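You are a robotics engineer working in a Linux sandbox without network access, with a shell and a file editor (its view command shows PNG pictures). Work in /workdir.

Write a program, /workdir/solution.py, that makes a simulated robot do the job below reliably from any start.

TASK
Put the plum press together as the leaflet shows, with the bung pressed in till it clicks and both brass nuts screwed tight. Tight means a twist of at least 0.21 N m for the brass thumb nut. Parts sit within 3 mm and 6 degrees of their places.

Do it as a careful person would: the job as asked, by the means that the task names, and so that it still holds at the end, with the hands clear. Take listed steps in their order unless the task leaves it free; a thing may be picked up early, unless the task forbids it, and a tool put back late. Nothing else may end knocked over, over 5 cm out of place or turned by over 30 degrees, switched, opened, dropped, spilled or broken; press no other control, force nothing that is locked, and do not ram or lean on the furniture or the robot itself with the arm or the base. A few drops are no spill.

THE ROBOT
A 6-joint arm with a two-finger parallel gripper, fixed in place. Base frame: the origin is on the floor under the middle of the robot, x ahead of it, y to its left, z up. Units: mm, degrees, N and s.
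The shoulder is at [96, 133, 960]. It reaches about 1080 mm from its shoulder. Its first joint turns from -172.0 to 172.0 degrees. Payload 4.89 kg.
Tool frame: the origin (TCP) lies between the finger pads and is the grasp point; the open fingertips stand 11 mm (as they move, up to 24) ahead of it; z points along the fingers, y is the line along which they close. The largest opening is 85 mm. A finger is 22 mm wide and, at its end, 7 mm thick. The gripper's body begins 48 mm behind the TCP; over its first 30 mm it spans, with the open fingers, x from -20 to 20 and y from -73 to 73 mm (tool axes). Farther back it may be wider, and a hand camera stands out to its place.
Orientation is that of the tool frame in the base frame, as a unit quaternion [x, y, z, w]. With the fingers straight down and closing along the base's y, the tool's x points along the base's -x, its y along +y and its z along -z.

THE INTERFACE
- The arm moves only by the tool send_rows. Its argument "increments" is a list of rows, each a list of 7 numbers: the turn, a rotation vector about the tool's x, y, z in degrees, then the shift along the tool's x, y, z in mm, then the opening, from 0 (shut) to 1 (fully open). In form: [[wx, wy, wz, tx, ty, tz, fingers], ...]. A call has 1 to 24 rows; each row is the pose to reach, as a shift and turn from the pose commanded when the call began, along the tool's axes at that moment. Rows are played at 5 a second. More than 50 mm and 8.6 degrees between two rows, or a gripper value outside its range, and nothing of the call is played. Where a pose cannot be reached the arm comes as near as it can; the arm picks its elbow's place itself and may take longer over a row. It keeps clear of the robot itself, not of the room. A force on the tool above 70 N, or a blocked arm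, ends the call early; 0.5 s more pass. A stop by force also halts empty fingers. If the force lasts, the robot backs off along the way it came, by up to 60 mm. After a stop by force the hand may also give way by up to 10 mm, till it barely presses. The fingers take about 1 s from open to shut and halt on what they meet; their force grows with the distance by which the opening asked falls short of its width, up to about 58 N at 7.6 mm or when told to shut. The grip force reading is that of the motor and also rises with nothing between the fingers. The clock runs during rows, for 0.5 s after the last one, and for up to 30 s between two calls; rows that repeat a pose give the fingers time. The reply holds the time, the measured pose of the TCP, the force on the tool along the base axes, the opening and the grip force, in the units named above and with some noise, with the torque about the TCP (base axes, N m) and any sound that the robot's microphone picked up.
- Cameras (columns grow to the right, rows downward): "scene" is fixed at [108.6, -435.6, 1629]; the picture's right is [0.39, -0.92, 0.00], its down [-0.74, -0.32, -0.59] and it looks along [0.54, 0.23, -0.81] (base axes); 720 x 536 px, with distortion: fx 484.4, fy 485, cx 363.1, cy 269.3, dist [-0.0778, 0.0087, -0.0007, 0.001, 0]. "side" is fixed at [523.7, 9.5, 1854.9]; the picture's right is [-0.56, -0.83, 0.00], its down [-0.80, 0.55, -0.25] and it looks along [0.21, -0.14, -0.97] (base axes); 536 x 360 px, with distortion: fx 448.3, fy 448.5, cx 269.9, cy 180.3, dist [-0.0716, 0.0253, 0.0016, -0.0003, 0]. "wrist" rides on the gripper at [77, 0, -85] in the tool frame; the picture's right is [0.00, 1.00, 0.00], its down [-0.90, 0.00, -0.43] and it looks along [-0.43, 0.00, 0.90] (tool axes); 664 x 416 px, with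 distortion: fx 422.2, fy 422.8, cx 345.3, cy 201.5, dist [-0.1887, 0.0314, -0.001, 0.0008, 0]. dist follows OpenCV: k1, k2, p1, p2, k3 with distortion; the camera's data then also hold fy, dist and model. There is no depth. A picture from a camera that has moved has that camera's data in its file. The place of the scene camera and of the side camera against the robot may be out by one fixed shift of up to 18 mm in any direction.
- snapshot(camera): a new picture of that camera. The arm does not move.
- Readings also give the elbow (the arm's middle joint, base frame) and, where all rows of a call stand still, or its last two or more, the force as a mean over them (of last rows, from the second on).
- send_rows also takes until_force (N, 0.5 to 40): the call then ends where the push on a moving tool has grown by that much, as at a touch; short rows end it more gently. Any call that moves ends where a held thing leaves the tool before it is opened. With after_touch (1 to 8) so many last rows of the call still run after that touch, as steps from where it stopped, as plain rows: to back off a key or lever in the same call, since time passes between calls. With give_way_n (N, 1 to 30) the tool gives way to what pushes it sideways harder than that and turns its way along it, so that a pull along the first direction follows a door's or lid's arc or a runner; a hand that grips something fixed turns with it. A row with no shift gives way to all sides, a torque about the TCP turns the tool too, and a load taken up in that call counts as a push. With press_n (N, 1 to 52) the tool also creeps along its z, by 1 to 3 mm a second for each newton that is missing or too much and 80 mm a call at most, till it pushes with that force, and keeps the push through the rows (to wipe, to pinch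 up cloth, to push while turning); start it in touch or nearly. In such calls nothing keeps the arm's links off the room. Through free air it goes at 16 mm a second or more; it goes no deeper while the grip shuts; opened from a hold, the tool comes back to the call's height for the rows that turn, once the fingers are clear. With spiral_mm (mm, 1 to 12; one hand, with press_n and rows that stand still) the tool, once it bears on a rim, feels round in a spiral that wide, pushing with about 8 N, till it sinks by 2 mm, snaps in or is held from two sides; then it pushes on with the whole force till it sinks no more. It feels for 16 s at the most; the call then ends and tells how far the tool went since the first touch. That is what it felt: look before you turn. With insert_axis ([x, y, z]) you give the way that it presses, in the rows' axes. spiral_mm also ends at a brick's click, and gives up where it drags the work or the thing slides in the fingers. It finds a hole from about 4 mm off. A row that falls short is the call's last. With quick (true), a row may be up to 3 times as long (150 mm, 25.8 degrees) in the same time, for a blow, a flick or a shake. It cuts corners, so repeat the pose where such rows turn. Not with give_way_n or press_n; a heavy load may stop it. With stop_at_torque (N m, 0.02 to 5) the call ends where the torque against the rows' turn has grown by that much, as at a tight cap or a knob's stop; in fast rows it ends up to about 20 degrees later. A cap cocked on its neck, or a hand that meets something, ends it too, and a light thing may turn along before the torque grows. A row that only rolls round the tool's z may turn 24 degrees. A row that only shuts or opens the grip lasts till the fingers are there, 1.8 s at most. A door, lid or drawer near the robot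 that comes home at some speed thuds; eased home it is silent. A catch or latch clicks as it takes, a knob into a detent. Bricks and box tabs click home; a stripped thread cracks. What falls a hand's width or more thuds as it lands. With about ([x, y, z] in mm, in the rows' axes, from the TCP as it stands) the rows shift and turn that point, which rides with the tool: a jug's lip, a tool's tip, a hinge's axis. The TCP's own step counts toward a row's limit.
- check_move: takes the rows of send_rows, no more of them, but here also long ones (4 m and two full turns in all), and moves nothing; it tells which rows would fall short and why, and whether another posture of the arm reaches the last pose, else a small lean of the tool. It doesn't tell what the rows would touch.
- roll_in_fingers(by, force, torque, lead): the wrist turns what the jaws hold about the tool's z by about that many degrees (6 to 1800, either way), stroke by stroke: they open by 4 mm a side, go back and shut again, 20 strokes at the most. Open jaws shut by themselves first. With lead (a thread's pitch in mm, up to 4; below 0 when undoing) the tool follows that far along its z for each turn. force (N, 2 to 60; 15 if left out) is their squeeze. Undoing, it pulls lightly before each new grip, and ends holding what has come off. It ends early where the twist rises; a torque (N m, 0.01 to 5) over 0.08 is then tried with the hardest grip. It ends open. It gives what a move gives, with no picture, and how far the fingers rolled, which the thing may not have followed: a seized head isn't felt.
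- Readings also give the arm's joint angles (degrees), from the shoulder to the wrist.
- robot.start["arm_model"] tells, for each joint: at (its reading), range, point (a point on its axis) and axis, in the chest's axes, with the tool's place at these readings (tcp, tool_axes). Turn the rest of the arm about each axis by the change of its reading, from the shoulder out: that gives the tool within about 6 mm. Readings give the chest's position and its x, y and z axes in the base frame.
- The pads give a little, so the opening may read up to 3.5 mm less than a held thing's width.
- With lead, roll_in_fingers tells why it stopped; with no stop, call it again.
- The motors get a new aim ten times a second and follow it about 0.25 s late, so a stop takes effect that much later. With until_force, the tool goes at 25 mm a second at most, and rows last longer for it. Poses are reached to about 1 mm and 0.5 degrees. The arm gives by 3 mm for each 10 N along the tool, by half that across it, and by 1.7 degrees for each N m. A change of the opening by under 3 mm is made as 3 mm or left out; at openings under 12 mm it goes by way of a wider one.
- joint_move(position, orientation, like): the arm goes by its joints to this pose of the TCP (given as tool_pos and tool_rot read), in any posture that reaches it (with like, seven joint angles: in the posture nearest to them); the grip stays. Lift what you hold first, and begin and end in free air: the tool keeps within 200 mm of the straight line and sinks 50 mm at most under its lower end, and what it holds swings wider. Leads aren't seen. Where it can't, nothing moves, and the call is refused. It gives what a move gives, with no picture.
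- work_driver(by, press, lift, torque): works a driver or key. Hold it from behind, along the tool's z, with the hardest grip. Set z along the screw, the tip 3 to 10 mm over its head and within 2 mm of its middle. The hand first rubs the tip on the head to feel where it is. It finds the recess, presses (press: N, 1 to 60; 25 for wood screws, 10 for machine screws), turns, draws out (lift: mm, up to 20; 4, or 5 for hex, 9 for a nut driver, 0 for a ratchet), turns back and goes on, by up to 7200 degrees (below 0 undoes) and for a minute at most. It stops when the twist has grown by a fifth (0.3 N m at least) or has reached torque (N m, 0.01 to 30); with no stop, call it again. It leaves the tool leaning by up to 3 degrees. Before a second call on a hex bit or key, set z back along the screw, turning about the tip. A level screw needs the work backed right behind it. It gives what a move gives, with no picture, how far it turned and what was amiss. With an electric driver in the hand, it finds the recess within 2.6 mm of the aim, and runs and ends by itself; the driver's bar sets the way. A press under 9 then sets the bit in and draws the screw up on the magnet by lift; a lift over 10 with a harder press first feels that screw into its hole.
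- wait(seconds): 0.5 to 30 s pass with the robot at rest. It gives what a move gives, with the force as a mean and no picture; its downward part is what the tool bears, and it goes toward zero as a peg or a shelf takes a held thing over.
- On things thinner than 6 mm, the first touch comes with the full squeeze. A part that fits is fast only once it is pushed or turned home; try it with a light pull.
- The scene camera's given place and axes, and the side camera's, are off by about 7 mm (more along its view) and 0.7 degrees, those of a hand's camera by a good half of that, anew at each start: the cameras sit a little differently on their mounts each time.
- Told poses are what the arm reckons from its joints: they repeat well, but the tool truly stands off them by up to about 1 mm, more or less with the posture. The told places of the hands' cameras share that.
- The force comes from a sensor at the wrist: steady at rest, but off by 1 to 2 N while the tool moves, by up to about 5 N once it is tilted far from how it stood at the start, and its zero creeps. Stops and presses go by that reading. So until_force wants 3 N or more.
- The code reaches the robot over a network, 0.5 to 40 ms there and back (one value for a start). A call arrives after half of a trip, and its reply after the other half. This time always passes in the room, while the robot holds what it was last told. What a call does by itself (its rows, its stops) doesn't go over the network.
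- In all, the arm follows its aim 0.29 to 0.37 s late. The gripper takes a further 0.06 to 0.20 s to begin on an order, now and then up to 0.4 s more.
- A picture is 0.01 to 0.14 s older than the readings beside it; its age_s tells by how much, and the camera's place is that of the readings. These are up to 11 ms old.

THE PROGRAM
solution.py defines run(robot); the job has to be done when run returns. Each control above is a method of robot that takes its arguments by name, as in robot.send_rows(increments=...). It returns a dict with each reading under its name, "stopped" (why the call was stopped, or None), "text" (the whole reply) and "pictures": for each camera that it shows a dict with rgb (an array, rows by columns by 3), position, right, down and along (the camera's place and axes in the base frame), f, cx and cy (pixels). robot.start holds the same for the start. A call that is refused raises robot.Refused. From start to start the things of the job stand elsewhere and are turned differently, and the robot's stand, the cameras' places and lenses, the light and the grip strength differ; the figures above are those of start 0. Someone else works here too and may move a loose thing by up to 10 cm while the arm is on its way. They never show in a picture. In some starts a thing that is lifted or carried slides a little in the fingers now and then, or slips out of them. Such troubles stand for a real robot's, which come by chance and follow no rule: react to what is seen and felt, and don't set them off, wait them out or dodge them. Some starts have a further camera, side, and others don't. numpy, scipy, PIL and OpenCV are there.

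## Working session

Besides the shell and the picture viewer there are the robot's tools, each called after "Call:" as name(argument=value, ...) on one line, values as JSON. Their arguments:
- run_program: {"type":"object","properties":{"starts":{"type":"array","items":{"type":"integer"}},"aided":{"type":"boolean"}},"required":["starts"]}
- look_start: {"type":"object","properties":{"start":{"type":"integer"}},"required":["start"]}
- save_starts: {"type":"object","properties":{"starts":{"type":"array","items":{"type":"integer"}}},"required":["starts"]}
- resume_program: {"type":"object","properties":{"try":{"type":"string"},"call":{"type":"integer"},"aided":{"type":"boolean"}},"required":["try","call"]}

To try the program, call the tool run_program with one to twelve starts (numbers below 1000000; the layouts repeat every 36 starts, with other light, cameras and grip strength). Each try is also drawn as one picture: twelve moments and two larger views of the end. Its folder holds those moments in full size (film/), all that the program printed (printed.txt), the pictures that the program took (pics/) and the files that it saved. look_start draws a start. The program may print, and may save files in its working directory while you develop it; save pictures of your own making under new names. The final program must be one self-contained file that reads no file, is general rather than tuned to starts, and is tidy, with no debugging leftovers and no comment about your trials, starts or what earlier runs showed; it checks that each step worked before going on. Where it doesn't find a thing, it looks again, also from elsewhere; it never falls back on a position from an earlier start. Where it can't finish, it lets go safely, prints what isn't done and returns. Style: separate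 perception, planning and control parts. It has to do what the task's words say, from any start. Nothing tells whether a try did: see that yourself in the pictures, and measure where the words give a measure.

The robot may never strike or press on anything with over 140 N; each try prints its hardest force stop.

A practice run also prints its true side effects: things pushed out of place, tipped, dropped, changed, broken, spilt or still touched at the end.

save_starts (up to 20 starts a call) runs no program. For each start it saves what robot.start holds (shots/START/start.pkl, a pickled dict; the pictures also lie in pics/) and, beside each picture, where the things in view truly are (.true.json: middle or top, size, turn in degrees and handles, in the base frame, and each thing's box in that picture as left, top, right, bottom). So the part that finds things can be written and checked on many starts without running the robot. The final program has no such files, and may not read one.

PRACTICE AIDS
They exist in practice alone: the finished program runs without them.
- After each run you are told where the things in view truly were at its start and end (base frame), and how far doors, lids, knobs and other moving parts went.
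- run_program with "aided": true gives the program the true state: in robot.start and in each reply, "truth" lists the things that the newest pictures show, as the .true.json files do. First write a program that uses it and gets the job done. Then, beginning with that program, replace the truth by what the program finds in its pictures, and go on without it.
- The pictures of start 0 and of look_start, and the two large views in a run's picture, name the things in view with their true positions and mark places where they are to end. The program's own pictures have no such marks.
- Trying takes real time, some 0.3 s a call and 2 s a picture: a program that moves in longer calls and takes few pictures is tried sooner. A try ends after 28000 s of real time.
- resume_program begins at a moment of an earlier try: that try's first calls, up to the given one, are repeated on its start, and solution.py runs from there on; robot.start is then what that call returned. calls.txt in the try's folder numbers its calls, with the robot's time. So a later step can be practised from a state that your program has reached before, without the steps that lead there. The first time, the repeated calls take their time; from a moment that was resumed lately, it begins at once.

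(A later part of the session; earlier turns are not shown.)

```bash
cd /workdir; cat src/40_scene.py src/75_survey.py
```

```text
# ======================================================================
# Perception: the things on the table
# ======================================================================


PERCHES = (115, 250)


@dataclass(eq=False)
class Thing:
    kind: Kind
    pose: np.ndarray
    fitted: bool = False

    @property
    def middle(self):
        return apply(self.pose, self.kind.shape.middle)

    @property
    def marks(self):
        return apply(self.pose, self.kind.shape.feet)


def rotations(kind, lies, step):
    """The kind's rotations at these attitudes, so close that its points move by about step mm between them."""
    found = []
    for pitch, roll in lies:
        R = turn(EY, pitch) @ turn(EX, roll)
        span = kind.period if pitch == roll == 0 else 360
        arm = kind.shape.radius * (1 if kind.period else np.sin(np.radians(pitch)))
        count = max(1, int(np.radians(span) * arm / step))
        found += [(turn(UP, span * k / count) @ R)[:3, :3] for k in range(count)]
    return found


def jolted(shape, T):
    """Poses a little way off T in every direction, to shake a fit out of a false match."""
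    sizes = np.repeat([min(shape.radius / 4, 12), 7], 3)
    return [T @ pose(shape.middle) @ twist(step) @ pose(-shape.middle) for step in (*np.diag(sizes), *np.diag(-sizes))]


def ranked(fits):
    return sorted(fits, key=lambda found: -found.merit)


def agree(kind, A, B):
    """Whether two poses of a part are as good as the same."""
    if np.linalg.norm(apply(A - B, kind.shape.middle)) > 2.2:
        return False
    if kind.period:
        return any(gap(A, B @ L)[1] < 4.5 for L in likenesses(kind))
    return angle_between(A[:3, 2], B[:3, 2]) < 4.5


def levelled(kind, T):
    """The same pose of a round thing, with its y axis level."""
    return T if kind.period or not 2 < tilt_of(T) < 178 else frame(T[:3, 3], T[:3, 2], -UP)


class Scene:
    """All that has been found, and the ground that it stands on."""

    def __init__(self):
        self.things = []

    @property
    def pan(self):
        return self.all(Pan)[0]

    def all(self, *kinds):
        return [thing for thing in self.things if thing.kind in kinds]

    def add(self, kind, T):
        self.things.append(Thing(kind, levelled(kind, T)))
        return self.things[-1]

    def assembly(self):
        """The pan with what is fitted to it, in the pan's frame."""
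        parts = [thing.kind.shape.at(inverse(self.pan.pose) @ thing.pose) for thing in self.things if thing.fitted]
        return join([PAN] + parts)

    def move_pan(self, T):
        motion, self.pan.pose = T @ inverse(self.pan.pose), T
        for thing in self.things:
            if thing.fitted:
                thing.pose = motion @ thing.pose

    def check_pan(self, views, guess, reaches=(9, 6, 4, 2.5)):
        others = [thing.kind.shape.at(thing.pose) for thing in self.things if not thing.fitted and thing.kind is not Pan]
        return fit(self.assembly(), guess, views, (3, 3, 0, 0, 0, 2), join(others) if others else None, reaches, 4.0)

    def level(self, xy, inset=0.0):
        """The height of the table or the board at these points."""
        height = np.full(np.shape(xy)[:-1], TABLE)
        for board in self.all(Rack, Tray):
            local = (xy - board.pose[:2, 3]) @ board.pose[:2, :2]
            half = board.kind.shape.triangles.max(axis=(0, 1))[:2]
            height[np.all(np.abs(local) < half - inset, axis=-1)] = TABLE + BOARD_TOP
        return height

    def ground(self, xy):
        """The same, with the pan as something that a part may lie on."""
        height = self.level(xy)
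        for pan, (radius, top) in product(self.all(Pan), ((70, SLOT_TOP), (36, SLOT_FLOOR))):
            height[np.linalg.norm(xy - pan.pose[:2, 3], axis=-1) < radius] = TABLE + top
        return height

    def tops(self, ceiling):
        """Like ground, but with all things up to this height over the table as something to lie on."""
        def cells(xy):
            return tuple(np.moveaxis(np.clip(np.asarray(xy) / 4 + 400, 0, 799).astype(int), -1, 0))

        points = np.concatenate([apply(thing.pose, thing.kind.shape.cloud) for thing in self.all(Pan, Tray, *PLACES)])
        points, heights = points[points[:, 2] < TABLE + ceiling], np.zeros((800, 800), np.float32)
        np.maximum.at(heights, cells(points[:, :2]), points[:, 2])
        return lambda xy: np.maximum(heights[cells(xy)], self.level(xy))

    def sockets(self, kind):
        """The poses in which a part of the kind is held by a board."""
        return [board.pose @ T for holder, T in HOLDERS.get(kind, ()) for board in self.all(holder)]

    def open_places(self, kind):
        """The poses in the press that still wait for a part of the kind."""
        taken = [thing.middle for thing in self.all(kind) if thing.fitted]
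        return [T for T in (self.pan.pose @ place for place in PLACES[kind])
                if all(np.linalg.norm(apply(T, kind.shape.middle) - middle) > 14 for middle in taken)]

    def hollows(self, kind, centre, radius):
        """The sockets and open places near a point: a falling part may drop into one."""
        places = [raised(T, BUNG_PROUD * (kind is Bung)) for T in self.open_places(kind)]
        return [T for T in self.sockets(kind) + places if np.linalg.norm((T[:3, 3] - centre)[:2]) < radius]

    def is_sunk(self, kind, T):
        """Whether the pose lies deeper in the table or a board than a part can."""
        feet = apply(T, kind.shape.feet)
        socketed = any(np.linalg.norm((S[:3, 3] - apply(T, kind.shape.middle))[:2]) < 20 for S in self.sockets(kind))
        return np.max((TABLE if socketed else self.level(feet[:, :2], 4.0)) - feet[:, 2]) > 2.5

    def cover(self, place, radius, but=None):
        """The shapes round a place that may hide what is there."""
        near = [thing.kind.shape.at(raised(thing.pose, -1.2)) for thing in self.things if thing is not but
                and np.linalg.norm((thing.middle - place)[:2]) < radius + thing.kind.shape.radius + 120]
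        return join(near) if near else None

    def is_taken(self, kind, T):
        """Whether something else has been found in that very place."""
        points = apply(T, kind.shape.sketch)
        near = [apply(thing.pose, thing.kind.shape.cloud) for thing in self.things
                if np.linalg.norm(thing.middle - points.mean(axis=0)) < thing.kind.shape.radius + kind.shape.radius]
        near = np.concatenate([np.zeros((1, 3)), *near])
        near = near[near[:, 2] > self.level(near[:, :2]) + 2]
        return len(near) > 0 and np.mean(cKDTree(near, balanced_tree=False).query(points)[0] < 3) > 0.45

    def likely_poses(self, kind, views, spots, ground, turns, step, keep):
        """Rough poses of the kind on the ground at those of the spots that have its colour, and the pictures' scale."""
        marks = np.column_stack([spots, ground(spots) + min(kind.shape.middle[2], 20) + 8])
        scale = np.mean([view.focal[0] / np.linalg.norm(view.eye - marks.mean(axis=0)) for view in views])
        halo = int(scale * min(0.5 * kind.shape.radius, 25))
        shown = np.array([view.tinted(kind.tint, marks, halo) for view in views])
        spots = spots[np.nansum(shown, axis=0) > 0.45 * np.isfinite(shown).sum(axis=0)]
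        return search(kind.shape, spots, turns, views, ground, int(max(3, round(0.62 * step * scale))), keep), scale

    def candidates(self, kind, views, spots, step, guesses=(), keep=12, fallen=False):
        """Fits of the kind round the guesses and the spots, the best first. What has fallen may lie on anything."""
        if not views:
            return []
        shape, lies = kind.shape, kind.rests + kind.falls * fallen
        turns, lower = rotations(kind, lies, 1.3 * step), self.ground
        starts, scale = self.likely_poses(kind, views, spots, lower, turns, step, keep)
        for ground in map(self.tops, PERCHES * fallen):
            under = spots[:, None] + disc((0, 0), 0.8 * shape.radius, shape.radius / 5)
            perched = spots[np.max(ground(under) - lower(under), axis=1) > 6]
            if len(perched):
                starts += self.likely_poses(kind, views, perched, ground, turns, step, keep // 2)[0]
            lower = ground
        slack = (10, 10, 0, 0, 0, 10) if len(lies) == 1 else (5, 5, 5, 15, 15, 15 if kind.period else 0)
        tolerance = max(3, round(0.62 * step * scale))
        reaches = (2.5 * tolerance, 1.6 * tolerance, tolerance, 3, 2, max(1.5, scale))

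        def fit_from(T):
            cover = self.cover(T[:3, 3], shape.radius)
            found = fit(shape, T, views, slack, cover, reaches, 3 + shape.radius / 80)
            if kind in (Nut, Bung):
                found.score *= 0.3 + colour_match(shape, kind.tint, found.pose, views, cover)
            if kind is Stave:
                found.score *= min(colour_share(shape, kind.tint, found.pose, views, cover) / 0.85, 1)
            if kind in PLACES and self.is_sunk(kind, found.pose):
                found.score *= 0.75
            return found

        fits = ranked(map(fit_from, [*guesses, *starts]))
        while fallen and fits and fits[0].score > 0.5 * kind.score:
            best = fits[0]
            fits = ranked([*fits, *map(fit_from, jolted(shape, best.pose))])
            if fits[0].merit < 1.05 * best.merit:
                break
        return fits

    def loaded_board(self, kind, views):
        """The best fit of a board, with what it carries, beside the pan."""
        spots = disc(self.pan.middle, 430, 13)
        for thing in self.all(Pan, Rack, Tray):
            spots = spots[np.linalg.norm(spots - thing.pose[:2, 3], axis=1) > (170 if thing.kind is Pan else 220)]
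        shape = join([kind.shape] + [part.shape.at(T) for part, T in BOARD_LOADS[kind]])
        return max((fit(shape, found.pose @ turn(UP, yaw), views, (5, 5, 0, 0, 0, 3), reaches=(5, 3, 2, 1.5), spacing=5)
                    for found in self.candidates(kind, views, spots, 13)[:8]
                    for yaw in range(0, 360, kind.period)), key=lambda found: found.merit, default=Fit(None, 0, 0))

    def follow_board(self, board, views):
        """If the views show a board to have moved, it is entered anew, with what rides on it."""
        kind, before = board.kind, board.pose
        known = self.check(board, views, (2, 2, 0, 0, 0, 1))
        if known.count < 300 or known.score > 1.4 * kind.score:
            return
        self.things.remove(board)
        fits = self.candidates(kind, views, disc(board.middle, 130, 8), 8)
        self.things.append(board)
        if fits and fits[0].score > max(kind.score, 1.3 * known.score):
            turned = yaw_of(inverse(before) @ fits[0].pose)
            board.pose = fits[0].pose @ turn(UP, wrap(turned, kind.period) - turned)
            half = kind.shape.triangles.max(axis=(0, 1))[:2]
            for thing in self.all(*PLACES):
                if not thing.fitted and np.all(np.abs(apply(inverse(before), thing.middle)[:2]) < half):
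                    thing.pose = board.pose @ inverse(before) @ thing.pose

    def check(self, thing, views, slack=(2, 2, 0.2, 0.3, 0.3, 3), cover=None):
        """A fit of a known thing that may have slid a little."""
        covers = [shape for shape in (self.cover(thing.middle, thing.kind.shape.radius, thing), cover) if shape]
        return refit(thing.kind.shape, thing.pose, views, pose(thing.middle), slack, join(covers) if covers else None)


def held_pose(kind, in_tool, width, view, cover):
    """A fit of a part between the fingers, in the tool frame: it may have slid on the pads, or swung between them."""
    pads = view.tool @ shift(z=finger_reach(width) - 8)
    T = inverse(pads) @ view.tool @ in_tool
    fits = []
    swings = [sign * angle for angle in (4, 9, 15, 23, 33, 45, 58, 72, 86) for sign in (-1, 1)]
    for swing, slide in [*product([0], (0, 4, 9, 14)), *product(swings, [0])]:
        start = pads @ turn(EY, swing) @ shift(z=slide) @ T
        fits.append(refit(kind.shape, start, [view], pads, (0.8, 0.3, 0.8, 0.8, 1.2, 1.2), cover, (14, 9, 6, 4, 3)))
    best = max(fits, key=lambda found: found.merit * (1.35 if found is fits[0] else 1))
    return Fit(inverse(view.tool) @ best.pose, best.score, best.count)
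# ======================================================================
# Control: looking for things
# ======================================================================


def ring_of_marks(centre, radius):
    return np.column_stack([circle(radius, 12) + centre[:2], np.full(12, TABLE + 20)])


def overview(target):
    """A tool pose high over the table, with the target in view."""
    return within_reach(looking_at([*target[:2], TABLE + 40], bearing(target[:2] - SHOULDER[:2]), 68, 600))


class Surveyor:
    """Finds the things and enters them in the scene."""

    def __init__(self, pilot):
        self.pilot, self.arm, self.scene = pilot, pilot.arm, pilot.scene

    def survey(self):
        views = self.calibrate(self.find_pan())
        for kind in (Rack, Tray):
            self.find_board(kind, views)
        self.find_leaflet(views)
        missing, wide = [], {}
        for board in self.scene.all(Rack, Tray):
            wide[board] = self.pilot.look_round(ring_of_marks(board.middle, 150), 470, 4)
            missing += self.enter_load(board, views + wide[board])
        for board, seen in wide.items():
            missing += [kind for kind in LOOSE_PARTS[board.kind] if not self.seek(kind, seen, board.middle, 270)]
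        for kind in missing:
            self.find_anywhere(kind)

    def find_pan(self):
        """Finds the pan roughly, starting where the fixed cameras suggest. Returns the view that showed it."""
        pictures = self.arm.robot.start["pictures"]
        hints = [found.pose[:3, 3] for name in pictures if name != "wrist" for found in
                 self.scene.candidates(Pan, [View(pictures[name])], disc(SHOULDER, 1000, 14), 14, keep=4)[:1]]
        for target in hints + [SHOULDER + 650 * heading(yaw) for yaw in (0, -35, 35, -70, 70)]:
            for view in self.pilot.look_from([overview(target)]):
                for found in self.scene.candidates(Pan, [view], disc(target, 350, 6), 6)[:1]:
                    if found.score > Pan.score:
                        self.scene.add(Pan, found.pose)
                        return view
        raise Setback("the pan is not to be seen")

    def calibrate(self, first):
        """Views the pan from all round, to learn its pose and how the camera sits on the hand."""
        pan, views = self.scene.pan, [first]
        target, ahead = apply(pan.pose, (0, 0, 40)), bearing(pan.middle - SHOULDER)
        rounds = (((-75, 62, 320), (0, 42, 340), (75, 62, 320), (0, 85, 300)), ((-40, 75, 300), (40, 50, 340)))
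        for sights, score in zip(rounds, (1.7 * Pan.score, 1.3 * Pan.score)):
            views += self.pilot.look_from([within_reach(looking_at(target, ahead + yaw, pitch, distance))
                                           for yaw, pitch, distance in sights])
            found, mount = Fit(raised(pan.pose, TABLE - pan.pose[2, 3]), 0, 0), CAMERA_MOUNT
            for widest in (24, 14, 6):
                found, mount = calibrate(PAN, found.pose, views, mount, np.geomspace(widest, 1.5, 14))
            if found.score > score and len(views) > 3:
                pan.pose, self.arm.mount = found.pose, mount
                return views
        raise Setback("the pan's pictures do not agree")

    def find_board(self, kind, views):
        for yaw in (90, -90, 0, 180, None):
            found = self.scene.loaded_board(kind, views)
            if found.score > kind.score:
                self.scene.add(kind, found.pose)
                return
            if yaw is not None:
                ahead = bearing(self.scene.pan.middle - SHOULDER)
                views += self.pilot.look_from([overview(self.scene.pan.middle + 250 * heading(ahead + yaw))])
        raise Setback(f"the {kind.name} is not to be seen")

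    def find_leaflet(self, views):
        """The leaflet stands beyond the kit, and is in the hand's way there."""
        pan, (rack, tray) = self.scene.pan, self.scene.all(Rack, Tray)
        beyond = unit(np.cross(UP, rack.middle - tray.middle))
        beyond *= np.sign(beyond @ (pan.middle - SHOULDER))
        for yaw in (0, 35, -35):
            target = pan.pose[:3, 3] + 200 * heading(bearing(beyond) + yaw) + 100 * UP
            views += self.pilot.look_from([within_reach(looking_at(target, bearing(beyond) + yaw / 2, 50, 640))])
            spots = disc(pan.middle + 250 * beyond, 300, 13)
            for found in self.scene.candidates(Leaflet, views, spots[self.scene.ground(spots) == TABLE], 13)[:1]:
                if found.score > Leaflet.score:
                    self.scene.add(Leaflet, raised(found.pose, TABLE - found.pose[2, 3]))
                    return

    def enter_load(self, board, views):
        """Enters what stands in its place on the board. Returns the kinds that do not."""
        load = BOARD_LOADS[board.kind]
        shape = join([board.kind.shape] + [kind.shape.at(T) for kind, T in load])
        board.pose = fit(shape, board.pose, views, (5, 5, 0, 0, 0, 3), reaches=(6, 4, 2, 1.5), spacing=5).pose
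        parts = [self.scene.add(kind, board.pose @ T) for kind, T in load]
        for part in parts:
            found = self.scene.check(part, views, (1.5, 1.5, 0.3, 1, 1, 2))
            part.pose = found.pose
            if found.score < part.kind.score:
                self.scene.things.remove(part)
        return [part.kind for part in parts if part not in self.scene.things]

    def seek(self, kind, views, centre, radius, fallen=False):
        """Searches the views for a part, and has a close look at the likeliest places."""
        scene, step, tried = self.scene, 5 if kind.shape.radius < 30 else 7, []
        guesses = scene.hollows(kind, centre, radius) if fallen else scene.sockets(kind)
        for found in scene.candidates(kind, views, disc(centre, radius, step), step, guesses, 24, fallen):
            place = apply(found.pose, kind.shape.middle)
            if found.score < 0.4 * kind.score or len(tried) == 3:
                break
            if all(np.linalg.norm(place - other) > 25 for other in tried) and not scene.is_taken(kind, found.pose):
                tried.append(place)
                if thing := self.confirm(kind, found.pose, kind.score, fallen):
                    return thing
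        return None

    def confirm(self, kind, guess, score, fallen):
        """Enters the part if close views show it near the guess."""
        scene, thing = self.scene, self.scene.add(kind, guess)
        views = self.look_at(thing)
        scene.things.remove(thing)
        guesses = [guess] + scene.hollows(kind, guess[:3, 3], 30) * fallen
        for found in scene.candidates(kind, views, disc(thing.middle, 13, 3.2), 3.2, guesses, 16, fallen):
            if found.score > score and not scene.is_taken(kind, found.pose):
                return scene.add(kind, found.pose)
        return None

    def find_anywhere(self, kind, last_seen=None):
        """Looks for a part round its last place, and then round the pan and the boards."""
        areas = [(thing.middle, 280) for thing in self.scene.all(Pan, Rack, Tray)]
        areas = ([] if last_seen is None else [(last_seen, 230)]) + areas
        eyes = [[] for _ in areas]
        for (centre, radius), seen_from in 3 * list(zip(areas, eyes)):
            views = self.pilot.look_round(ring_of_marks(centre, 0.6 * radius), 220 + radius, 4, seen_from=seen_from)
            seen_from += [view.eye for view in views]
            for board in self.scene.all(Rack, Tray):
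                self.scene.follow_board(board, views)
            if thing := self.seek(kind, views, centre, radius, fallen=True):
                return thing
        raise DeadEnd(f"a {kind.name} is not to be seen")

    def find_again(self, thing):
        """Enters a part anew that was set down, or is not where it was thought to be."""
        if thing in self.scene.things:
            self.scene.things.remove(thing)
        kind = thing.kind
        return self.confirm(kind, thing.pose, 1.25 * kind.score, True) or self.find_anywhere(kind, thing.middle)

    def review_press(self):
        """Whether the parts that nothing holds down are still in their places. The first that is not is entered."""
        views = self.find_pan_again()
        for kind, holder in ((Handle, None), (Yoke, Nut), (Hoop, None), (Stave, Hoop)):
            if not any(thing.fitted for thing in self.scene.all(holder)):
                for thing in self.scene.all(kind):
                    if thing.fitted and not self.shows(thing, views) and not self.shows(thing, self.look_at(thing)):
                        found = self.find_again(thing)
                        if not agree(kind, found.pose, thing.pose):
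                            return False
                        found.pose, found.fitted = thing.pose, True
        return True

    def follow_pan(self, view):
        """Makes sure from a view that the pan stands where it did, and finds it anew if not."""
        scene, pan = self.scene, self.scene.pan
        found = scene.check_pan([view], pan.pose)
        distance, angle = gap(found.pose, pan.pose)
        if found.score > Pan.score and distance < 2 and angle < 1.5:
            scene.move_pan(between(pan.pose, found.pose, 0.5))
        elif found.count > 100:
            self.find_pan_again()

    def find_pan_again(self):
        """Enters the pan anew. Returns the views that showed it."""
        scene, pan = self.scene, self.scene.pan
        views = self.pilot.look_round(ring_of_marks(pan.middle, 110), 420, 3, pan)
        found = scene.check_pan(views, pan.pose)
        if views and found.score < 1.4 * Pan.score:
            starts = search(scene.assembly(), disc(pan.middle, 130, 6), rotations(Pan, Pan.rests, 8), views,
                            lambda xy: np.full(np.shape(xy)[:-1], pan.pose[2, 3]), 4, 8)
            found = max([found] + [scene.check_pan(views, T, (12, 9, 6, 4, 2.5, 1.5)) for T in starts],
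                        key=lambda found: found.merit)
        if found.score < Pan.score:
            raise Setback("the pan is not to be seen")
        scene.move_pan(found.pose)
        return views

    def look_at(self, thing):
        return self.pilot.look_round(thing.marks, 170 + 1.6 * thing.kind.shape.radius, 3, thing)

    def measure_height(self, nut):
        """Enters how far down its post a nut has come."""
        home = np.append(nut.middle[:2], self.scene.pan.pose[2, 3] + NUT_HOME)
        if views := self.look_at(nut):
            trials = (fit(NUT, raised(pose(home), height), views, (1, 1, 2, 0, 0, 0)) for height in steps(-3, 9, 3))
            nut.pose = max(trials, key=lambda found: found.merit).pose

    def shows(self, thing, views):
        """Whether the views show the part in the pose entered for it."""
        found = self.scene.check(thing, views, (1, 1, 1, 1.5, 1.5, 1.5))
        return found.count > 60 and found.score > thing.kind.score and agree(thing.kind, found.pose, thing.pose)

    def is_seated(self, thing):
        return self.shows(thing, [self.arm.look()]) or self.shows(thing, self.look_at(thing))
```

```bash
cd /workdir; cat src/80_work.py src/85_steps.py src/90_main.py; cat dbg.py; cat mk.sh lg.sh
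```

```text
# ======================================================================
# Control: taking parts up and setting them down
# ======================================================================

TOUCH, DRAG, SNAG, PUSH = 6.0, 8.0, 10.0, 14.0


class Porter:
    """Takes a part, carries it and lowers it to its target, checking by sight and touch as it goes."""

    def __init__(self, surveyor):
        self.surveyor, self.pilot, self.arm, self.scene = surveyor, surveyor.pilot, surveyor.arm, surveyor.scene

    def take(self, thing, move, just_seen):
        arm, away = self.arm, HOVER * move.taking.away
        self.pilot.travel(moved(thing.pose @ move.grasp, away), move.taking.opening)
        found = self.scene.check(thing, [arm.look()])
        if found.count > 40:
            shifted = np.linalg.norm(apply(found.pose, thing.kind.shape.middle) - thing.middle)
            if found.score > thing.kind.score and shifted < 3:
                thing.pose = between(thing.pose, found.pose, 0.6)
            elif not just_seen:
                raise Setback(f"the {thing.kind.name} is not where it was")
        goal = thing.pose @ move.grasp
        arm.move(moved(goal, away))
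        if not arm.feel(goal, TOUCH) or gap(arm.pose, goal)[0] < 1.5:
            off = untwist(inverse(arm.pose) @ goal)
            arm.grip(0)
            if -3.5 < arm.width - move.width < 3:
                self.pilot.hold = Hold(thing, shift(off[0], 0, off[2]) @ inverse(move.grasp), arm.width)
                return self.lift(goal, move)
            arm.grip(move.taking.opening)
        arm.move(moved(goal, away))
        raise Setback(f"the fingers missed the {thing.kind.name}")

    def lift(self, goal, move):
        """Lifts the part just grasped, and lets go of it again if it is caught."""
        arm, hold = self.arm, self.pilot.hold
        if not self.comes_up(goal, HOVER):
            self.pilot.hold = None
            arm.grip(move.taking.opening)
            arm.move(moved(goal, HOVER * move.taking.away))
            raise Setback(f"the {hold.thing.kind.name} is caught")

    def comes_up(self, start, height):
        """Whether the held part can be lifted from this pose of the tool. If not, the hand goes back there."""
        caught = self.arm.feel(raised(start, height), SNAG, 5.0)
        self.pilot.check_hold()
        if caught:
            self.arm.play(leg(self.arm.aim, start, 4.0))
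        return not caught

    def study(self, move):
        """Looks how the part sits in the fingers and where the pan stands. Returns the tool's pose at the target."""
        self.pilot.check_hold()
        hold, pan, view = self.pilot.hold, self.scene.pan, self.arm.look()
        kind, before = hold.thing.kind, pan.pose
        found = held_pose(kind, hold.pose, self.arm.width, view, self.scene.cover(view.tool[:3, 3], 0, hold.thing))
        if found.score > 0.6 * kind.score:
            hold.pose = found.pose
        hold.thing.pose = view.tool @ hold.pose
        if move.final:
            self.surveyor.follow_pan(view)
            move.target = pan.pose @ inverse(before) @ move.target
        distance, angle = gap(inverse(hold.pose), move.grasp)
        if distance > 3 or angle > 5 or gap(pan.pose, before)[0] > 5:
            raise Setback(f"the {kind.name} has slid in the fingers, or the pan has moved")
        return move.target @ inverse(hold.pose)

    def height_over(self, target):
        """How far the held part's middle is above where it is to be."""
        hold = self.pilot.hold
        return float(apply(self.arm.pose @ hold.pose - target, hold.thing.kind.shape.middle)[2])

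    def bring(self, move):
        """Carries the part over its target and lowers it till it bears there, or is held fast."""
        arm, hold = self.arm, self.pilot.hold
        kind = hold.thing.kind
        high = max(HOVER, self.pilot.room().rise_over(apply(move.target, kind.shape.sketch)) + 15)
        socketed = any(np.linalg.norm(apply(move.target - T, kind.shape.middle)) < 2 for T in self.scene.sockets(kind))
        low = 8 + (kind.depth if socketed or move.final else 0)
        goal = move.target @ inverse(hold.pose)
        self.pilot.travel(within_reach(raised(goal, high)))
        goal = self.study(move)
        try:
            for spiral in (0, 3, 5):
                arm.move(raised(goal, self.height_over(move.target)))
                if arm.feel(raised(goal, low), TOUCH, 5.0):
                    break
                goal = self.study(move)
                arm.move(raised(goal, low))
                arm.feel(raised(goal, -3), TOUCH)
                if self.work_in(move.target, spiral):
                    return
                arm.ease()
                if not self.comes_up(arm.aim, max(low - self.height_over(move.target), 8)):
                    return
            raise Setback(f"the {kind.name} does not go down to its place")
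        except Setback:
            self.pilot.rise(raised(goal, high)[2, 3] - arm.aim[2, 3])
            raise

    def work_in(self, target, spiral):
        """Feels round for the way in if the part bears on a rim, and pushes if it is caught. Returns whether it is down."""
        arm, kind = self.arm, self.pilot.hold.thing.kind

        def is_caught():
            return kind.proud < self.height_over(target) < kind.depth - 3

        if spiral and self.height_over(target) > max(kind.proud, kind.depth - 3):
            arm.press(10, rows=3, spiral_mm=spiral)
        if is_caught():
            arm.feel(raised(arm.aim, -self.height_over(target) - 6), PUSH)
        if is_caught():
            arm.press(10, rows=3, spiral_mm=2)
        self.pilot.check_hold()
        return self.height_over(target) < kind.proud

    def let_go(self, move):
        arm, hold = self.arm, self.pilot.hold
        arm.ease()
        hold.thing.pose, self.pilot.hold = move.target if move.final else move.outcome, None
        arm.grip(move.leaving.opening)
        arm.move(moved(arm.aim, HOVER * move.leaving.away), step=12)

    def drag(self, thing, tool, way):
        """Slides a part along with the shut fingertips pressed on it."""
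        arm = self.arm
        self.pilot.travel(raised(tool, HOVER), 0)
        if arm.feel(raised(tool, -4), TOUCH):
            arm.press(DRAG)
            start = arm.pose
            arm.feel(moved(arm.aim, way), PUSH)
            thing.pose = moved(thing.pose, (arm.pose - start)[:3, 3])
        self.pilot.rise(HOVER)

    def put_aside(self):
        """Sets the held part down as it is: on a free spot, or else right below."""
        arm, hold = self.arm, self.pilot.hold
        spots = free_spots(self.scene, self.pilot.room(), hold.thing, arm.pose @ hold.pose)
        for spot in sorted(spots, key=lambda spot: np.linalg.norm(spot - arm.pose[:3, 3])):
            with suppress(Setback):
                target = standing_on(hold.thing.kind.shape, spot, arm.pose @ hold.pose)
                self.pilot.travel(raised(target @ inverse(hold.pose), HOVER))
                break
        arm.feel(raised(arm.aim, TABLE - arm.aim[2, 3]), TOUCH)
        arm.ease()
        hold.thing.pose, self.pilot.hold = arm.pose @ hold.pose, None
        arm.grip(hold.width + 10)
        self.pilot.rise(HOVER)
# ======================================================================
# Control: the steps of the leaflet
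# ======================================================================

STEPS = (Bung, Stave, Hoop, Piston, Yoke, Nut, Handle)
TRIES_PER_PART, TRIES_IN_ALL = 36, 260
NUT_GRIP, NUT_CLEAR, NUT_TWIST, NUT_TURNS = 24.0, 38.0, 0.45, 11


class Builder:
    """Puts the press together.

    doubted is a part that has to be looked for, and seen the one that has just been found. shaken tells that
    the press has to be looked over. tries and shunned tell what was tried since the last part was fitted.
    """

    def __init__(self, porter):
        self.porter, self.surveyor, self.pilot = porter, porter.surveyor, porter.pilot
        self.arm, self.scene = porter.arm, porter.scene
        self.doubted, self.seen, self.shaken = None, None, False
        self.tries, self.shunned = 0, []

    def undone(self):
        return [kind for kind in STEPS if not self.scene.all(Pan) or self.scene.open_places(kind)]

    def assemble(self):
        for _ in range(TRIES_IN_ALL):
            if not (self.undone() or self.shaken):
                return
            if self.tries == TRIES_PER_PART:
                break
            self.tries += 1
            try:
                self.advance()
            except Setback as setback:
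                print(f"Setback: {setback}.")
                self.shaken |= self.pilot.note_loss()
                self.seen = None
        raise DeadEnd("the work makes no headway")

    def advance(self):
        """Does what is most urgent."""
        if self.pilot.hold:
            self.go_on(self.pilot.hold)
        elif self.doubted:
            self.look_again(self.doubted)
        elif any(self.move_on(thing, direct=False) for thing in self.strays()):
            return
        elif self.shaken:
            self.shaken = not self.surveyor.review_press()
        elif not any(self.move_on(thing, direct=True) for thing in self.waiting()):
            self.doubted = self.waiting()[0]
            raise Setback(f"there is no way to move the {self.doubted.kind.name}")

    def is_due(self, kind):
        return not self.shaken and kind in self.undone()[:1]

    def loose(self, *kinds):
        return [thing for thing in self.scene.all(*kinds) if not thing.fitted]

    def strays(self):
        """The loose parts that lie on the press out of their turn, the highest first."""
        axis = self.scene.pan.pose[:2, 3]
        return sorted((thing for thing in self.loose(*STEPS) if not self.is_due(thing.kind)
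                       and np.linalg.norm(thing.marks[:, :2] - axis, axis=1).min() < 62),
                      key=lambda thing: -thing.middle[2])

    def waiting(self):
        """The loose parts of the step that is due: first those that have fallen over, then the farthest."""
        return sorted(self.loose(self.undone()[0]), reverse=True,
                      key=lambda thing: (10 < tilt_of(thing.pose) < 170, np.linalg.norm(thing.middle - SHOULDER)))

    def look_again(self, thing):
        """Finds a part that was set down or lost; it may have come to lie in an open place."""
        self.seen, self.doubted = self.surveyor.find_again(thing), None
        if any(agree(thing.kind, self.seen.pose, T) for T in self.scene.open_places(thing.kind)):
            self.accept(self.seen)

    def move_on(self, thing, direct):
        """Brings a part nearer to its place, by dragging if it cannot be grasped. Returns False if there is no way."""
        if move := plan_move(self.scene, thing, self.shunned, direct):
            self.doubted = thing
            self.shunned.append(thing.pose @ move.grasp)
            self.porter.take(thing, move, thing is self.seen)
            self.put(thing, move)
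        elif drag := plan_drag(self.scene, thing, self.shunned):
            self.doubted = thing
            self.shunned.append(drag[0])
            self.porter.drag(thing, *drag)
        return self.doubted is thing or thing.fitted

    def go_on(self, hold):
        """Plans anew for a part that is still in the hand after a setback, in the end to take it anew."""
        hold.setbacks += 1
        direct, held = hold.setbacks < 3 and self.is_due(hold.thing.kind), (inverse(hold.pose), hold.width)
        if hold.setbacks < 5 and (move := plan_move(self.scene, hold.thing, (), direct, held)):
            self.put(hold.thing, move)
        else:
            self.porter.put_aside()

    def put(self, thing, move):
        self.porter.bring(move)
        if thing.kind is Bung and move.final:
            self.press_bung(move)
        self.porter.let_go(move)
        if move.final and self.surveyor.is_seated(thing):
            self.accept(thing)

    def accept(self, thing):
        """Goes on from a part that is seen in its place."""
        thing.fitted, self.doubted = True, None
        self.tries, self.shunned = 0, []
        if thing.kind is Nut:
            self.screw_down(thing)
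        self.shaken |= not self.undone()

    def press_bung(self, move):
        """Presses the held bung harder and harder till it clicks."""
        for force in (10, 20, 26, 32, 38, 45, 52):
            self.arm.press(force)
            if self.arm.heard("snap", "click"):
                return
            if force == 20 and self.porter.height_over(move.target) > BUNG_PROUD - 1.5:
                break
        self.pilot.rise(HOVER)
        raise Setback("the bung did not click")

    def screw_down(self, nut):
        """Screws the nut tight, and sees that it has come down on the yoke."""
        for _ in range(3):
            home = np.append(nut.middle[:2], self.scene.pan.pose[2, 3] + NUT_HOME)
            try:
                self.turn_home(nut, plan_stroke(home))
            except Setback as setback:
                print(f"Setback: {setback}.")
                self.arm.grip(NUT_CLEAR)
                self.pilot.rise(HOVER)
            else:
                nut.pose = pose(home, nut.pose[:3, :3])
                self.pilot.rise(HOVER)
                if self.surveyor.is_seated(nut):
                    return
            self.surveyor.find_pan_again()
            self.surveyor.measure_height(nut)
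        nut.fitted = False
        raise DeadEnd("a nut could not be screwed tight")

    def turn_home(self, nut, stroke):
        """Turns the nut stroke by stroke, following its thread, till it is tight."""
        arm, start = self.arm, -stroke.span / 2

        def tool(angle):
            return stroke.tool(max(height - NUT_PITCH * (angle - start) / 360, -0.5), angle)

        height = nut.middle[2] - stroke.home[2]
        self.pilot.travel(within_reach(raised(tool(start), HOVER)), NUT_CLEAR)
        arm.move(raised(tool(start), 25))
        if arm.feel(tool(start), TOUCH):
            raise Setback("the fingers do not get round the nut")
        for _ in range(int(NUT_TURNS * 360 / stroke.span)):
            zero = arm.twist
            arm.grip(NUT_GRIP)
            poses = [tool(angle) for angle in steps(start, -start, 8 if height < 2.6 else stroke.fast_step)]
            tight = not arm.play_all(poses, stop_at_torque=0.15) and self.tighten(stroke, zero)
            angle = stroke.angle_of(arm.aim)
            height = max(height - NUT_PITCH * (angle - start) / 360, -0.5)
            arm.grip(NUT_CLEAR)
            if tight:
                return
            arm.play_all([stroke.tool(height, back) for back in steps(angle, start, stroke.fast_step)])
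        raise Setback("the nut does not get tight")

    def tighten(self, stroke, zero):
        """Turns on in small steps with the hardest grip. Returns whether the twist rose to that of a tight nut."""
        arm = self.arm
        arm.grip(0)
        for _ in range(14):
            arm.play([stroke.turned(arm.aim, 2)] * 2)
            if arm.twist - zero > NUT_TWIST:
                arm.rest()
                if arm.twist - zero > NUT_TWIST - 0.08:
                    return True
        return False

    def withdraw(self):
        """Leaves nothing in the hand, and takes it clear of the work."""
        self.pilot.note_loss()
        with suppress(Setback):
            if self.pilot.hold:
                self.porter.put_aside()
            self.pilot.rise(120)
def run(robot):
    surveyor = Surveyor(Pilot(Arm(robot), Scene()))
    builder = Builder(Porter(surveyor))
    try:
        surveyor.survey()
        builder.assemble()
    except (Setback, DeadEnd) as trouble:
        print(f"Stopped: {trouble}. Not done: {', '.join(kind.name for kind in builder.undone())}.")
    builder.withdraw()

import pickle, time, traceback, builtins
np.set_printoptions(precision=1,suppress=True,linewidth=200)
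DBG=dict(meta=[],arm=None,scenes=[],scene=None,calls=0,pilot=None)
LOG=open('log.txt','w')
import resource
def now(): return '%6.1f #%d'%(DBG['arm'].reply['t'],DBG['calls']) if DBG['arm'] else ''
def rss(): return 'MB%d'%(resource.getrusage(0).ru_maxrss//1024)
def log(*a): builtins.print(now(),*a,file=LOG,flush=True)
def print(*a): log('PRINT',*a); 'Setback: dropped' in a[0] or builtins.print('#%d'%DBG['calls'],*[str(x).replace('Setback: ','').replace('the ','').replace('; commanded pose is now measured one','')[:70] for x in a])
def desc(f): return '(%.2f n%d %s y%.0f t%.0f)'%(f.score,f.count,' '.join('%.1f'%x for x in f.pose[:3,3]),yaw_of(f.pose),tilt_of(f.pose)) if f.pose is not None else 'none'
def wrapm(owner,name,after,before=None):
    old=getattr(owner,name) if not isinstance(owner,dict) else owner[name]
    def new(*a,**k):
        if before: before(*a,**k)
        t0=time.process_time(); r=old(*a,**k)
        if after: after(r,time.process_time()-t0,*a,**k)
        return r
    if isinstance(owner,dict): owner[name]=new
    else: setattr(owner,name,new)
G=globals()
class Counting:
    def __init__(s,robot): s._r=robot
    def __getattr__(s,n):
        f=getattr(s._r,n)
        if n not in ('send_rows','snapshot','wait','roll_in_fingers','joint_move','check_move'): return f
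        def g(*a,**k):
            if 'open' in DBG:
                o=DBG.pop('open')
                for row in k['increments'][-3:]: row[6]=o
            DBG['calls']+=1; r=f(*a,**k)
            x=[l for l in r['text'].split('\n') if l.lower().startswith(('heard','the tool went')) ]
            if r.get('stopped') and 'as much as was asked' not in r['stopped'] or x: log('   !',str(r.get('stopped'))[:110],x)
            return r
        return g
wrapm(Arm,'__init__',lambda r,dt,s,robot:(DBG.update(arm=s),setattr(s,'robot',Counting(robot))))
wrapm(Pilot,'__init__',lambda r,dt,s,arm,scene:DBG.update(pilot=s,scene=scene))
def snap_scene(): return [(t.kind.name,t.pose.copy(),t.fitted) for t in DBG['scene'].things]
def _look(v,dt,s):
    h=DBG['pilot'].hold
    v.index=DBG['calls']; DBG['meta'].append(dict(call=DBG['calls'],tool=v.tool,width=s.width,mount=s.mount,t=s.reply['t'],told=v.told,things=snap_scene(),hold=h and (DBG['scene'].things.index(h.thing),h.pose,h.width)))
wrapm(Arm,'look',_look)
def idx(views): return ','.join(str(getattr(v,'index','f')) for v in views)
def _cand(r,dt,s,kind,views,*a,**k):
    out=r[:1]
    for f in r[1:]:
        if len(out)<3 and all(gap(f.pose,g.pose)[0]>8 or angle_between(f.pose[:3,2],g.pose[:3,2])>15 for g in out): out.append(f)
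    log('cand',kind.name,'v',idx(views),*map(desc,out),'%.1fs'%dt,rss())
wrapm(Scene,'candidates',_cand)
wrapm(Scene,'loaded_board',lambda r,dt,s,kind,views:log('board',kind.name,desc(r)))
wrapm(Scene,'check',lambda r,dt,s,t,views,*a,**k:log('check',t.kind.name,'v',idx(views[-3:]),'%.2f n%d'%(r.score,r.count),untwist(pose(-t.middle)@r.pose@inverse(t.pose)@pose(t.middle))))
wrapm(Scene,'check_pan',lambda r,dt,s,views,*a,**k:log('  pan v',idx(views[-3:]),'%.2f n%d'%(r.score,r.count),(r.pose-s.pan.pose)[:2,3],'%.1f'%wrap(yaw_of(r.pose)-yaw_of(s.pan.pose))))
wrapm(G,'calibrate',lambda r,dt,*a:log('calib',desc(r[0]),untwist(inverse(CAMERA_MOUNT)@r[1])))
def _held(r,dt,kind,in_tool,width,view,*a):
    P=shift(z=finger_reach(width)-8); log('  held',kind.name,'v',view.index,'%.2f n%d'%(r.score,r.count),untwist(inverse(P)@r.pose@inverse(in_tool)@P),'w%.1f'%width)
wrapm(G,'held_pose',_held)
def lean(T): return round(angle_between(T[:3,2],-UP))
wrapm(G,"plan_drag",lambda r,dt,sc,t,*a:log("DRAG",t.kind.name,np.round(t.middle),r and (np.round(r[1]),lean(r[0])),"%.0fs"%dt))
def _plan(m,dt,scene,t,*a,**k):
    if m is None: return log('PLAN',t.kind.name,'none %.0fs'%dt)
    A,B=t.pose@m.grasp,m.target@m.grasp
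    log('PLAN',t.kind.name,np.round(t.middle),'t%.0f'%tilt_of(t.pose),'final' if m.final else 'rest',np.round(apply(m.target,t.kind.shape.middle)),'w%.0f'%m.width,'lean %d/%d'%(lean(A),lean(B)),'acc %.1f/%.1f'%(m.taking.cost,m.leaving.cost),'%.0fs'%dt,rss())
wrapm(G,'plan_move',_plan)
def _feel(r,dt,s,goal,*a,**k):
    if r: log('  touch',(s.pose-goal)[:3,3],'F',s.force)
wrapm(Arm,'feel',_feel)
wrapm(Arm,'press',lambda r,dt,s,force,*a,**k:log('  press',force,k or '',s.pose[:3,3],'F',s.force,'w',s.width))
wrapm(Arm,'grip',lambda r,dt,s,o:o==0 and log('  grip w',s.width,'F',s.force))
wrapm(Builder,'tighten',lambda r,dt,s,st,zero:log('  tighten',st.span,r,'z %.1f'%s.arm.pose[2,3],'zero',zero,'Q',DBG.pop('Q',None)),lambda s,st,zero:DBG.update(Q=[]))
wrapm(Arm,'play',lambda r,dt,s,*a,**k:'Q' in DBG and DBG['Q'].append(s.twist))
_run=run
def run(robot):
    try: _run(robot)
    except Exception: log(traceback.format_exc()); builtins.print(traceback.format_exc()[-600:])
    finally: pickle.dump(dict(meta=DBG['meta'],things=snap_scene()),open('meta.pkl','wb'))
    builtins.print('END',now(),'CPU %.0f'%time.process_time(),rss(),'fitted',sum(t.fitted for t in DBG['scene'].things))
INJECT=dict(bung=.25,stave=.13,hoop=.3,piston=.3,yoke=.3,nut=.2,handle=.3)
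RATE=1.0
def _travel(s,goal,opening=None):
    if 'rng' not in DBG: DBG['rng']=np.random.default_rng(int(s.arm.robot.start['pictures']['scene']['rgb'].sum())%100000+SALT)
    rng=DBG['rng']
    if s.hold and gap(s.arm.aim,goal)[0]>60 and DBG.get('drops',0)<6 and rng.random()<RATE*INJECT[s.hold.thing.kind.name]:
        arm=s.arm; way=s.room().route(arm.aim,goal,arm.width,apply(s.hold.pose,s.hold.thing.kind.shape.sketch))
        if way:
            DBG['drops']=DBG.get('drops',0)+1
            poses=[T for A,B in zip((arm.aim,*way),way) for T in leg(A,B)+[B]]; poses+=[poses[-1]]*3
            k=int(rng.integers(0,len(poses)-2)); poses=poses[:k+3]
            if len(poses)>24: arm.play_all(poses[:-24]); poses=poses[-24:]
            DBG['open']=(arm.width+9)/85; arm.play(poses); arm.grip(0)
            print('DROP',s.hold.thing.kind.name,np.round(apply(poses[-3]@s.hold.pose,s.hold.thing.kind.shape.middle)),'r%.0f'%np.linalg.norm((poses[-3]@s.hold.pose-s.scene.pan.pose)[:2,3]))
            raise Setback('dropped')
    return _travel0(s,goal,opening)
_travel0=Pilot.travel; Pilot.travel=_travel
SALT=1
#!/bin/bash
# ./mk.sh [extra.py]: debug build; ./mk.sh final: clean build
cd /workdir
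join() { python - "$@" <<'PY'
import sys
print("\n\n\n".join(open(f).read().strip("\n") for f in sys.argv[1:]))
PY
}
if [ "$1" = final ]; then join src/*.py > solution.py; else join src/*.py dbg.py "$@" > solution.py; fi
python -m pyflakes solution.py 2>/dev/null | head; python -c "import ast;ast.parse(open('solution.py').read())"
#!/bin/bash
# lg.sh run start from to : log lines between call numbers
awk -v a=$3 -v b=$4 '{n=substr($2,2)+0; if(n>=a&&n<=b)print}' runs/$(printf %03d $1)_start$2/log.txt | sed 's/; the commanded pose.*//; s/ MB[0-9]*//; s/  */ /g' | cut -c1-${5:-150}
```

```bash
cd /workdir; ./lg.sh 24 18 60 200 170
```

```text
 169.1 #64 cand nut v 60,62,64 (0.11 n388 288.8 -673.9 755.7 y-1 t124) (0.11 n293 292.8 -688.6 752.8 y165 t88) (0.10 n309 287.2 -686.0 760.2 y-57 t91) 1.3s
 169.1 #64 cand bung v 22,24,26,28 (0.55 n138 285.4 -536.1 749.0 y-30 t94) (0.24 n103 269.9 -526.8 745.8 y-24 t76) (0.22 n106 461.8 -558.0 765.2 y35 t98) 6.2s
 185.4 #70 cand bung v 66,68,70 (0.61 n206 285.4 -536.0 748.8 y-27 t94) (0.22 n218 286.5 -536.3 749.5 y137 t68) (0.20 n186 286.6 -536.2 750.0 y120 t36) 1.4s
 200.4 #78 check rack v 74,76,78 0.63 n721 [-0.3 -0.6 -0. 0. -0. -0.1]
 200.4 #78 check tray v 74,76,78 0.47 n902 [-0.2 -0.4 -0. -0. 0. 0. ]
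 200.4 #78 cand nut v 72,74,76,78 (0.72 n129 519.2 -258.2 747.4 y-0 t2) (0.42 n193 519.4 -258.2 752.2 y180 t179) (0.22 n186 518.0 -262.7 753.6 y-103 t108) 2.4s
 212.6 #84 cand nut v 80,82,84 (0.71 n323 519.6 -257.9 747.0 y0 t1) (0.06 n389 527.2 -252.0 755.6 y-163 t108) 1.1s
 212.6 #84 PLAN bung [ 281. -533. 749.] t94 final [ 779. -301. 773.] w16 lean 64/30 acc 0.9/0.8 2s
 222.8 #88 PRINT Setback: the arm fell short of its goal.
 234.4 #95 cand bung v 91,93,95 (0.62 n204 285.4 -535.9 748.6 y-27 t94) (0.25 n208 271.4 -524.9 746.9 y-44 t84) (0.21 n208 286.9 -535.8 751.2 y137 t63) 1.3s
 234.4 #95 PLAN bung [ 281. -533. 748.] t94 final [ 779. -301. 773.] w16 lean 54/40 acc 0.4/0.7 2s
 247.4 #99 check bung v 99 0.68 n82 [ 1. -0.3 0.1 -0. -0. -0.2]
 252.5 #102 grip w 14.9 F [ 1.1 0.2 -0.6]
 263.5 #106 held bung v 106 0.58 n52 [ 0.7 -0.1 0.1 0.1 -0.1 0.1] w14.9
 263.5 #106 pan v 106 0.62 n917 [ 1. -0.7] -0.1
 266.2 #109 held bung v 109 0.63 n52 [ 0.4 0. -0.5 -0. 0.1 0. ] w15.5
 266.2 #109 pan v 109 0.60 n876 [ 0.4 -0.6] -0.1
 269.0 #111 touch [ 0.1 -0.2 11.3] F [0.4 1.3 2.7]
 270.6 #112 press 10 [ 767.1 -289.1 801.5] F [-0.5 3.4 8.9] w 15.5
 272.2 #113 press 20 [ 766.9 -288.9 798.8] F [-2.6 4.4 19.7] w 15.5
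 273.8 #114 press 26 [ 767.1 -288.9 798.1] F [-3.4 2.3 25.3] w 15.5
 275.4 #115 press 32 [ 767.7 -289.5 797.1] F [-1.3 1.6 32.6] w 15.5
 277.0 #116 press 38 [ 768. -289.9 796.5] F [-1.4 1.7 36.6] w 15.5
 278.6 #117 press 45 [ 767.9 -289.9 794.6] F [ 0.3 -0.4 43.4] w 15.5
 280.2 #118 press 52 [ 768.8 -289.3 792.4] F [-0.9 0.6 50.7] w 15.5
 284.7 #121 PRINT Setback: the bung did not click.
 284.7 #121 PLAN bung [ 779. -301. 790.] t0 final [ 780. -301. 773.] w15 lean 40/40 acc 0.0/0.5 1s
 286.4 #123 held bung v 123 0.55 n54 [-1.1 -0. -1.2 0.1 -0.4 -0.1] w15.5
 286.4 #123 pan v 123 0.61 n930 [ 2.8 -1.5] -2.7
 298.9 #129 pan v 125,127,129 0.55 n1860 [ 1.8 -0.8] -2.6
 310.0 #132 held bung v 132 0.58 n54 [-0. 0. -0.2 -0. 0.4 0. ] w15.5
 310.0 #132 pan v 132 0.59 n865 [ 1.1 -0.7] -0.1
 312.7 #134 touch [ 0.1 0.1 11.3] F [0.4 0.6 1. ]
 314.3 #135 press 10 [ 773.5 -292.5 800.7] F [0.1 0.4 9.2] w 15.5
 315.9 #136 press 20 [ 774.1 -293.7 796.3] F [ 3.3 -3.6 11.7] w 15.5
 317.5 #137 press 26 [ 773.9 -293.6 795.5] F [-0.3 -0.8 26. ] w 15.5
 319.1 #138 press 32 [ 773.7 -293.4 794.9] F [-1.1 -0.6 31.4] w 15.5
 320.7 #139 press 38 [ 773.6 -293.2 794.3] F [-2.5 0. 38.4] w 15.5
 322.4 #140 press 45 [ 773.7 -293. 793.2] F [-2.9 0.3 44.8] w 15.5
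 324.0 #141 press 52 [ 773.9 -292.5 792.7] F [-2.9 2.2 51.3] w 15.5
 326.2 #143 PRINT Setback: the bung did not click.
 326.2 #143 PLAN bung [ 785. -305. 789.] t1 rest [ 477. -476. 765.] w15 lean 39/54 acc 0.0/0.4 4s
 336.2 #146 held bung v 146 0.68 n55 [-0.2 0. -1. 0. 1.1 -0.1] w15.5
 339.2 #149 held bung v 149 0.68 n55 [-0.1 -0. -0.4 -0. 1.7 -0. ] w15.5
 341.7 #151 touch [0.4 0.1 4. ] F [-0.4 -0.8 1.1]
 354.8 #161 cand bung v 157,159,161 (0.48 n223 473.7 -473.9 764.8 y150 t94) (0.28 n211 473.7 -474.1 761.3 y-29 t79) (0.25 n190 473.6 -474.0 762.9 y-33 t55) 1.5s
 354.8 #161 PLAN bung [ 478. -476. 764.] t94 final [ 785. -306. 773.] w16 lean 54/40 acc 0.3/0.7 3s
 367.7 #165 check bung v 165 0.49 n81 [-0.5 0.3 0. 0. 0. -0.4]
 372.6 #168 grip w 14.9 F [ 0.4 -1.5 0.7]
 375.0 #170 ! None ['heard: thud']
 378.5 #171 grip w 0.0 F [-0.4 -0.8 0.5]
 378.5 #171 PRINT DROP bung [ 532. -443. 862.] r197
 378.5 #171 PRINT Setback: dropped.
 395.0 #179 cand bung v 174,176,179 (0.01 n163 569.0 -418.4 750.1 y-62 t78) 0.2s
 406.2 #187 check rack v 183,185,187 0.76 n160 [-0.6 0.5 -0. 0. -0. 0.1]
 406.2 #187 check tray v 183,185,187 0.57 n1267 [ 0.2 -0.3 -0. 0. -0. 0. ]
 406.2 #187 cand bung v 181,183,185,187 (0.58 n134 545.3 -382.1 748.5 y53 t93) (0.24 n71 452.9 -564.4 765.4 y-156 t96) (0.19 n108 546.4 -380.5 750.4 y-2 t32) 9.4s
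 425.7 #193 cand bung v 189,191,193 (0.65 n220 545.5 -381.7 748.7 y41 t94) (0.30 n235 544.9 -381.0 749.4 y-144 t78) (0.22 n204 539.7 -398.0 745.3 y72 t71) 1.6s
 435.9 #199 pan v 195,197,199 0.58 n2374 [ 4.3 -0.3] -3.0
 435.9 #199 PLAN bung [ 544. -386. 748.] t94 final [ 793. -310. 773.] w16 lean 44/50 acc 0.9/0.0 6s
```

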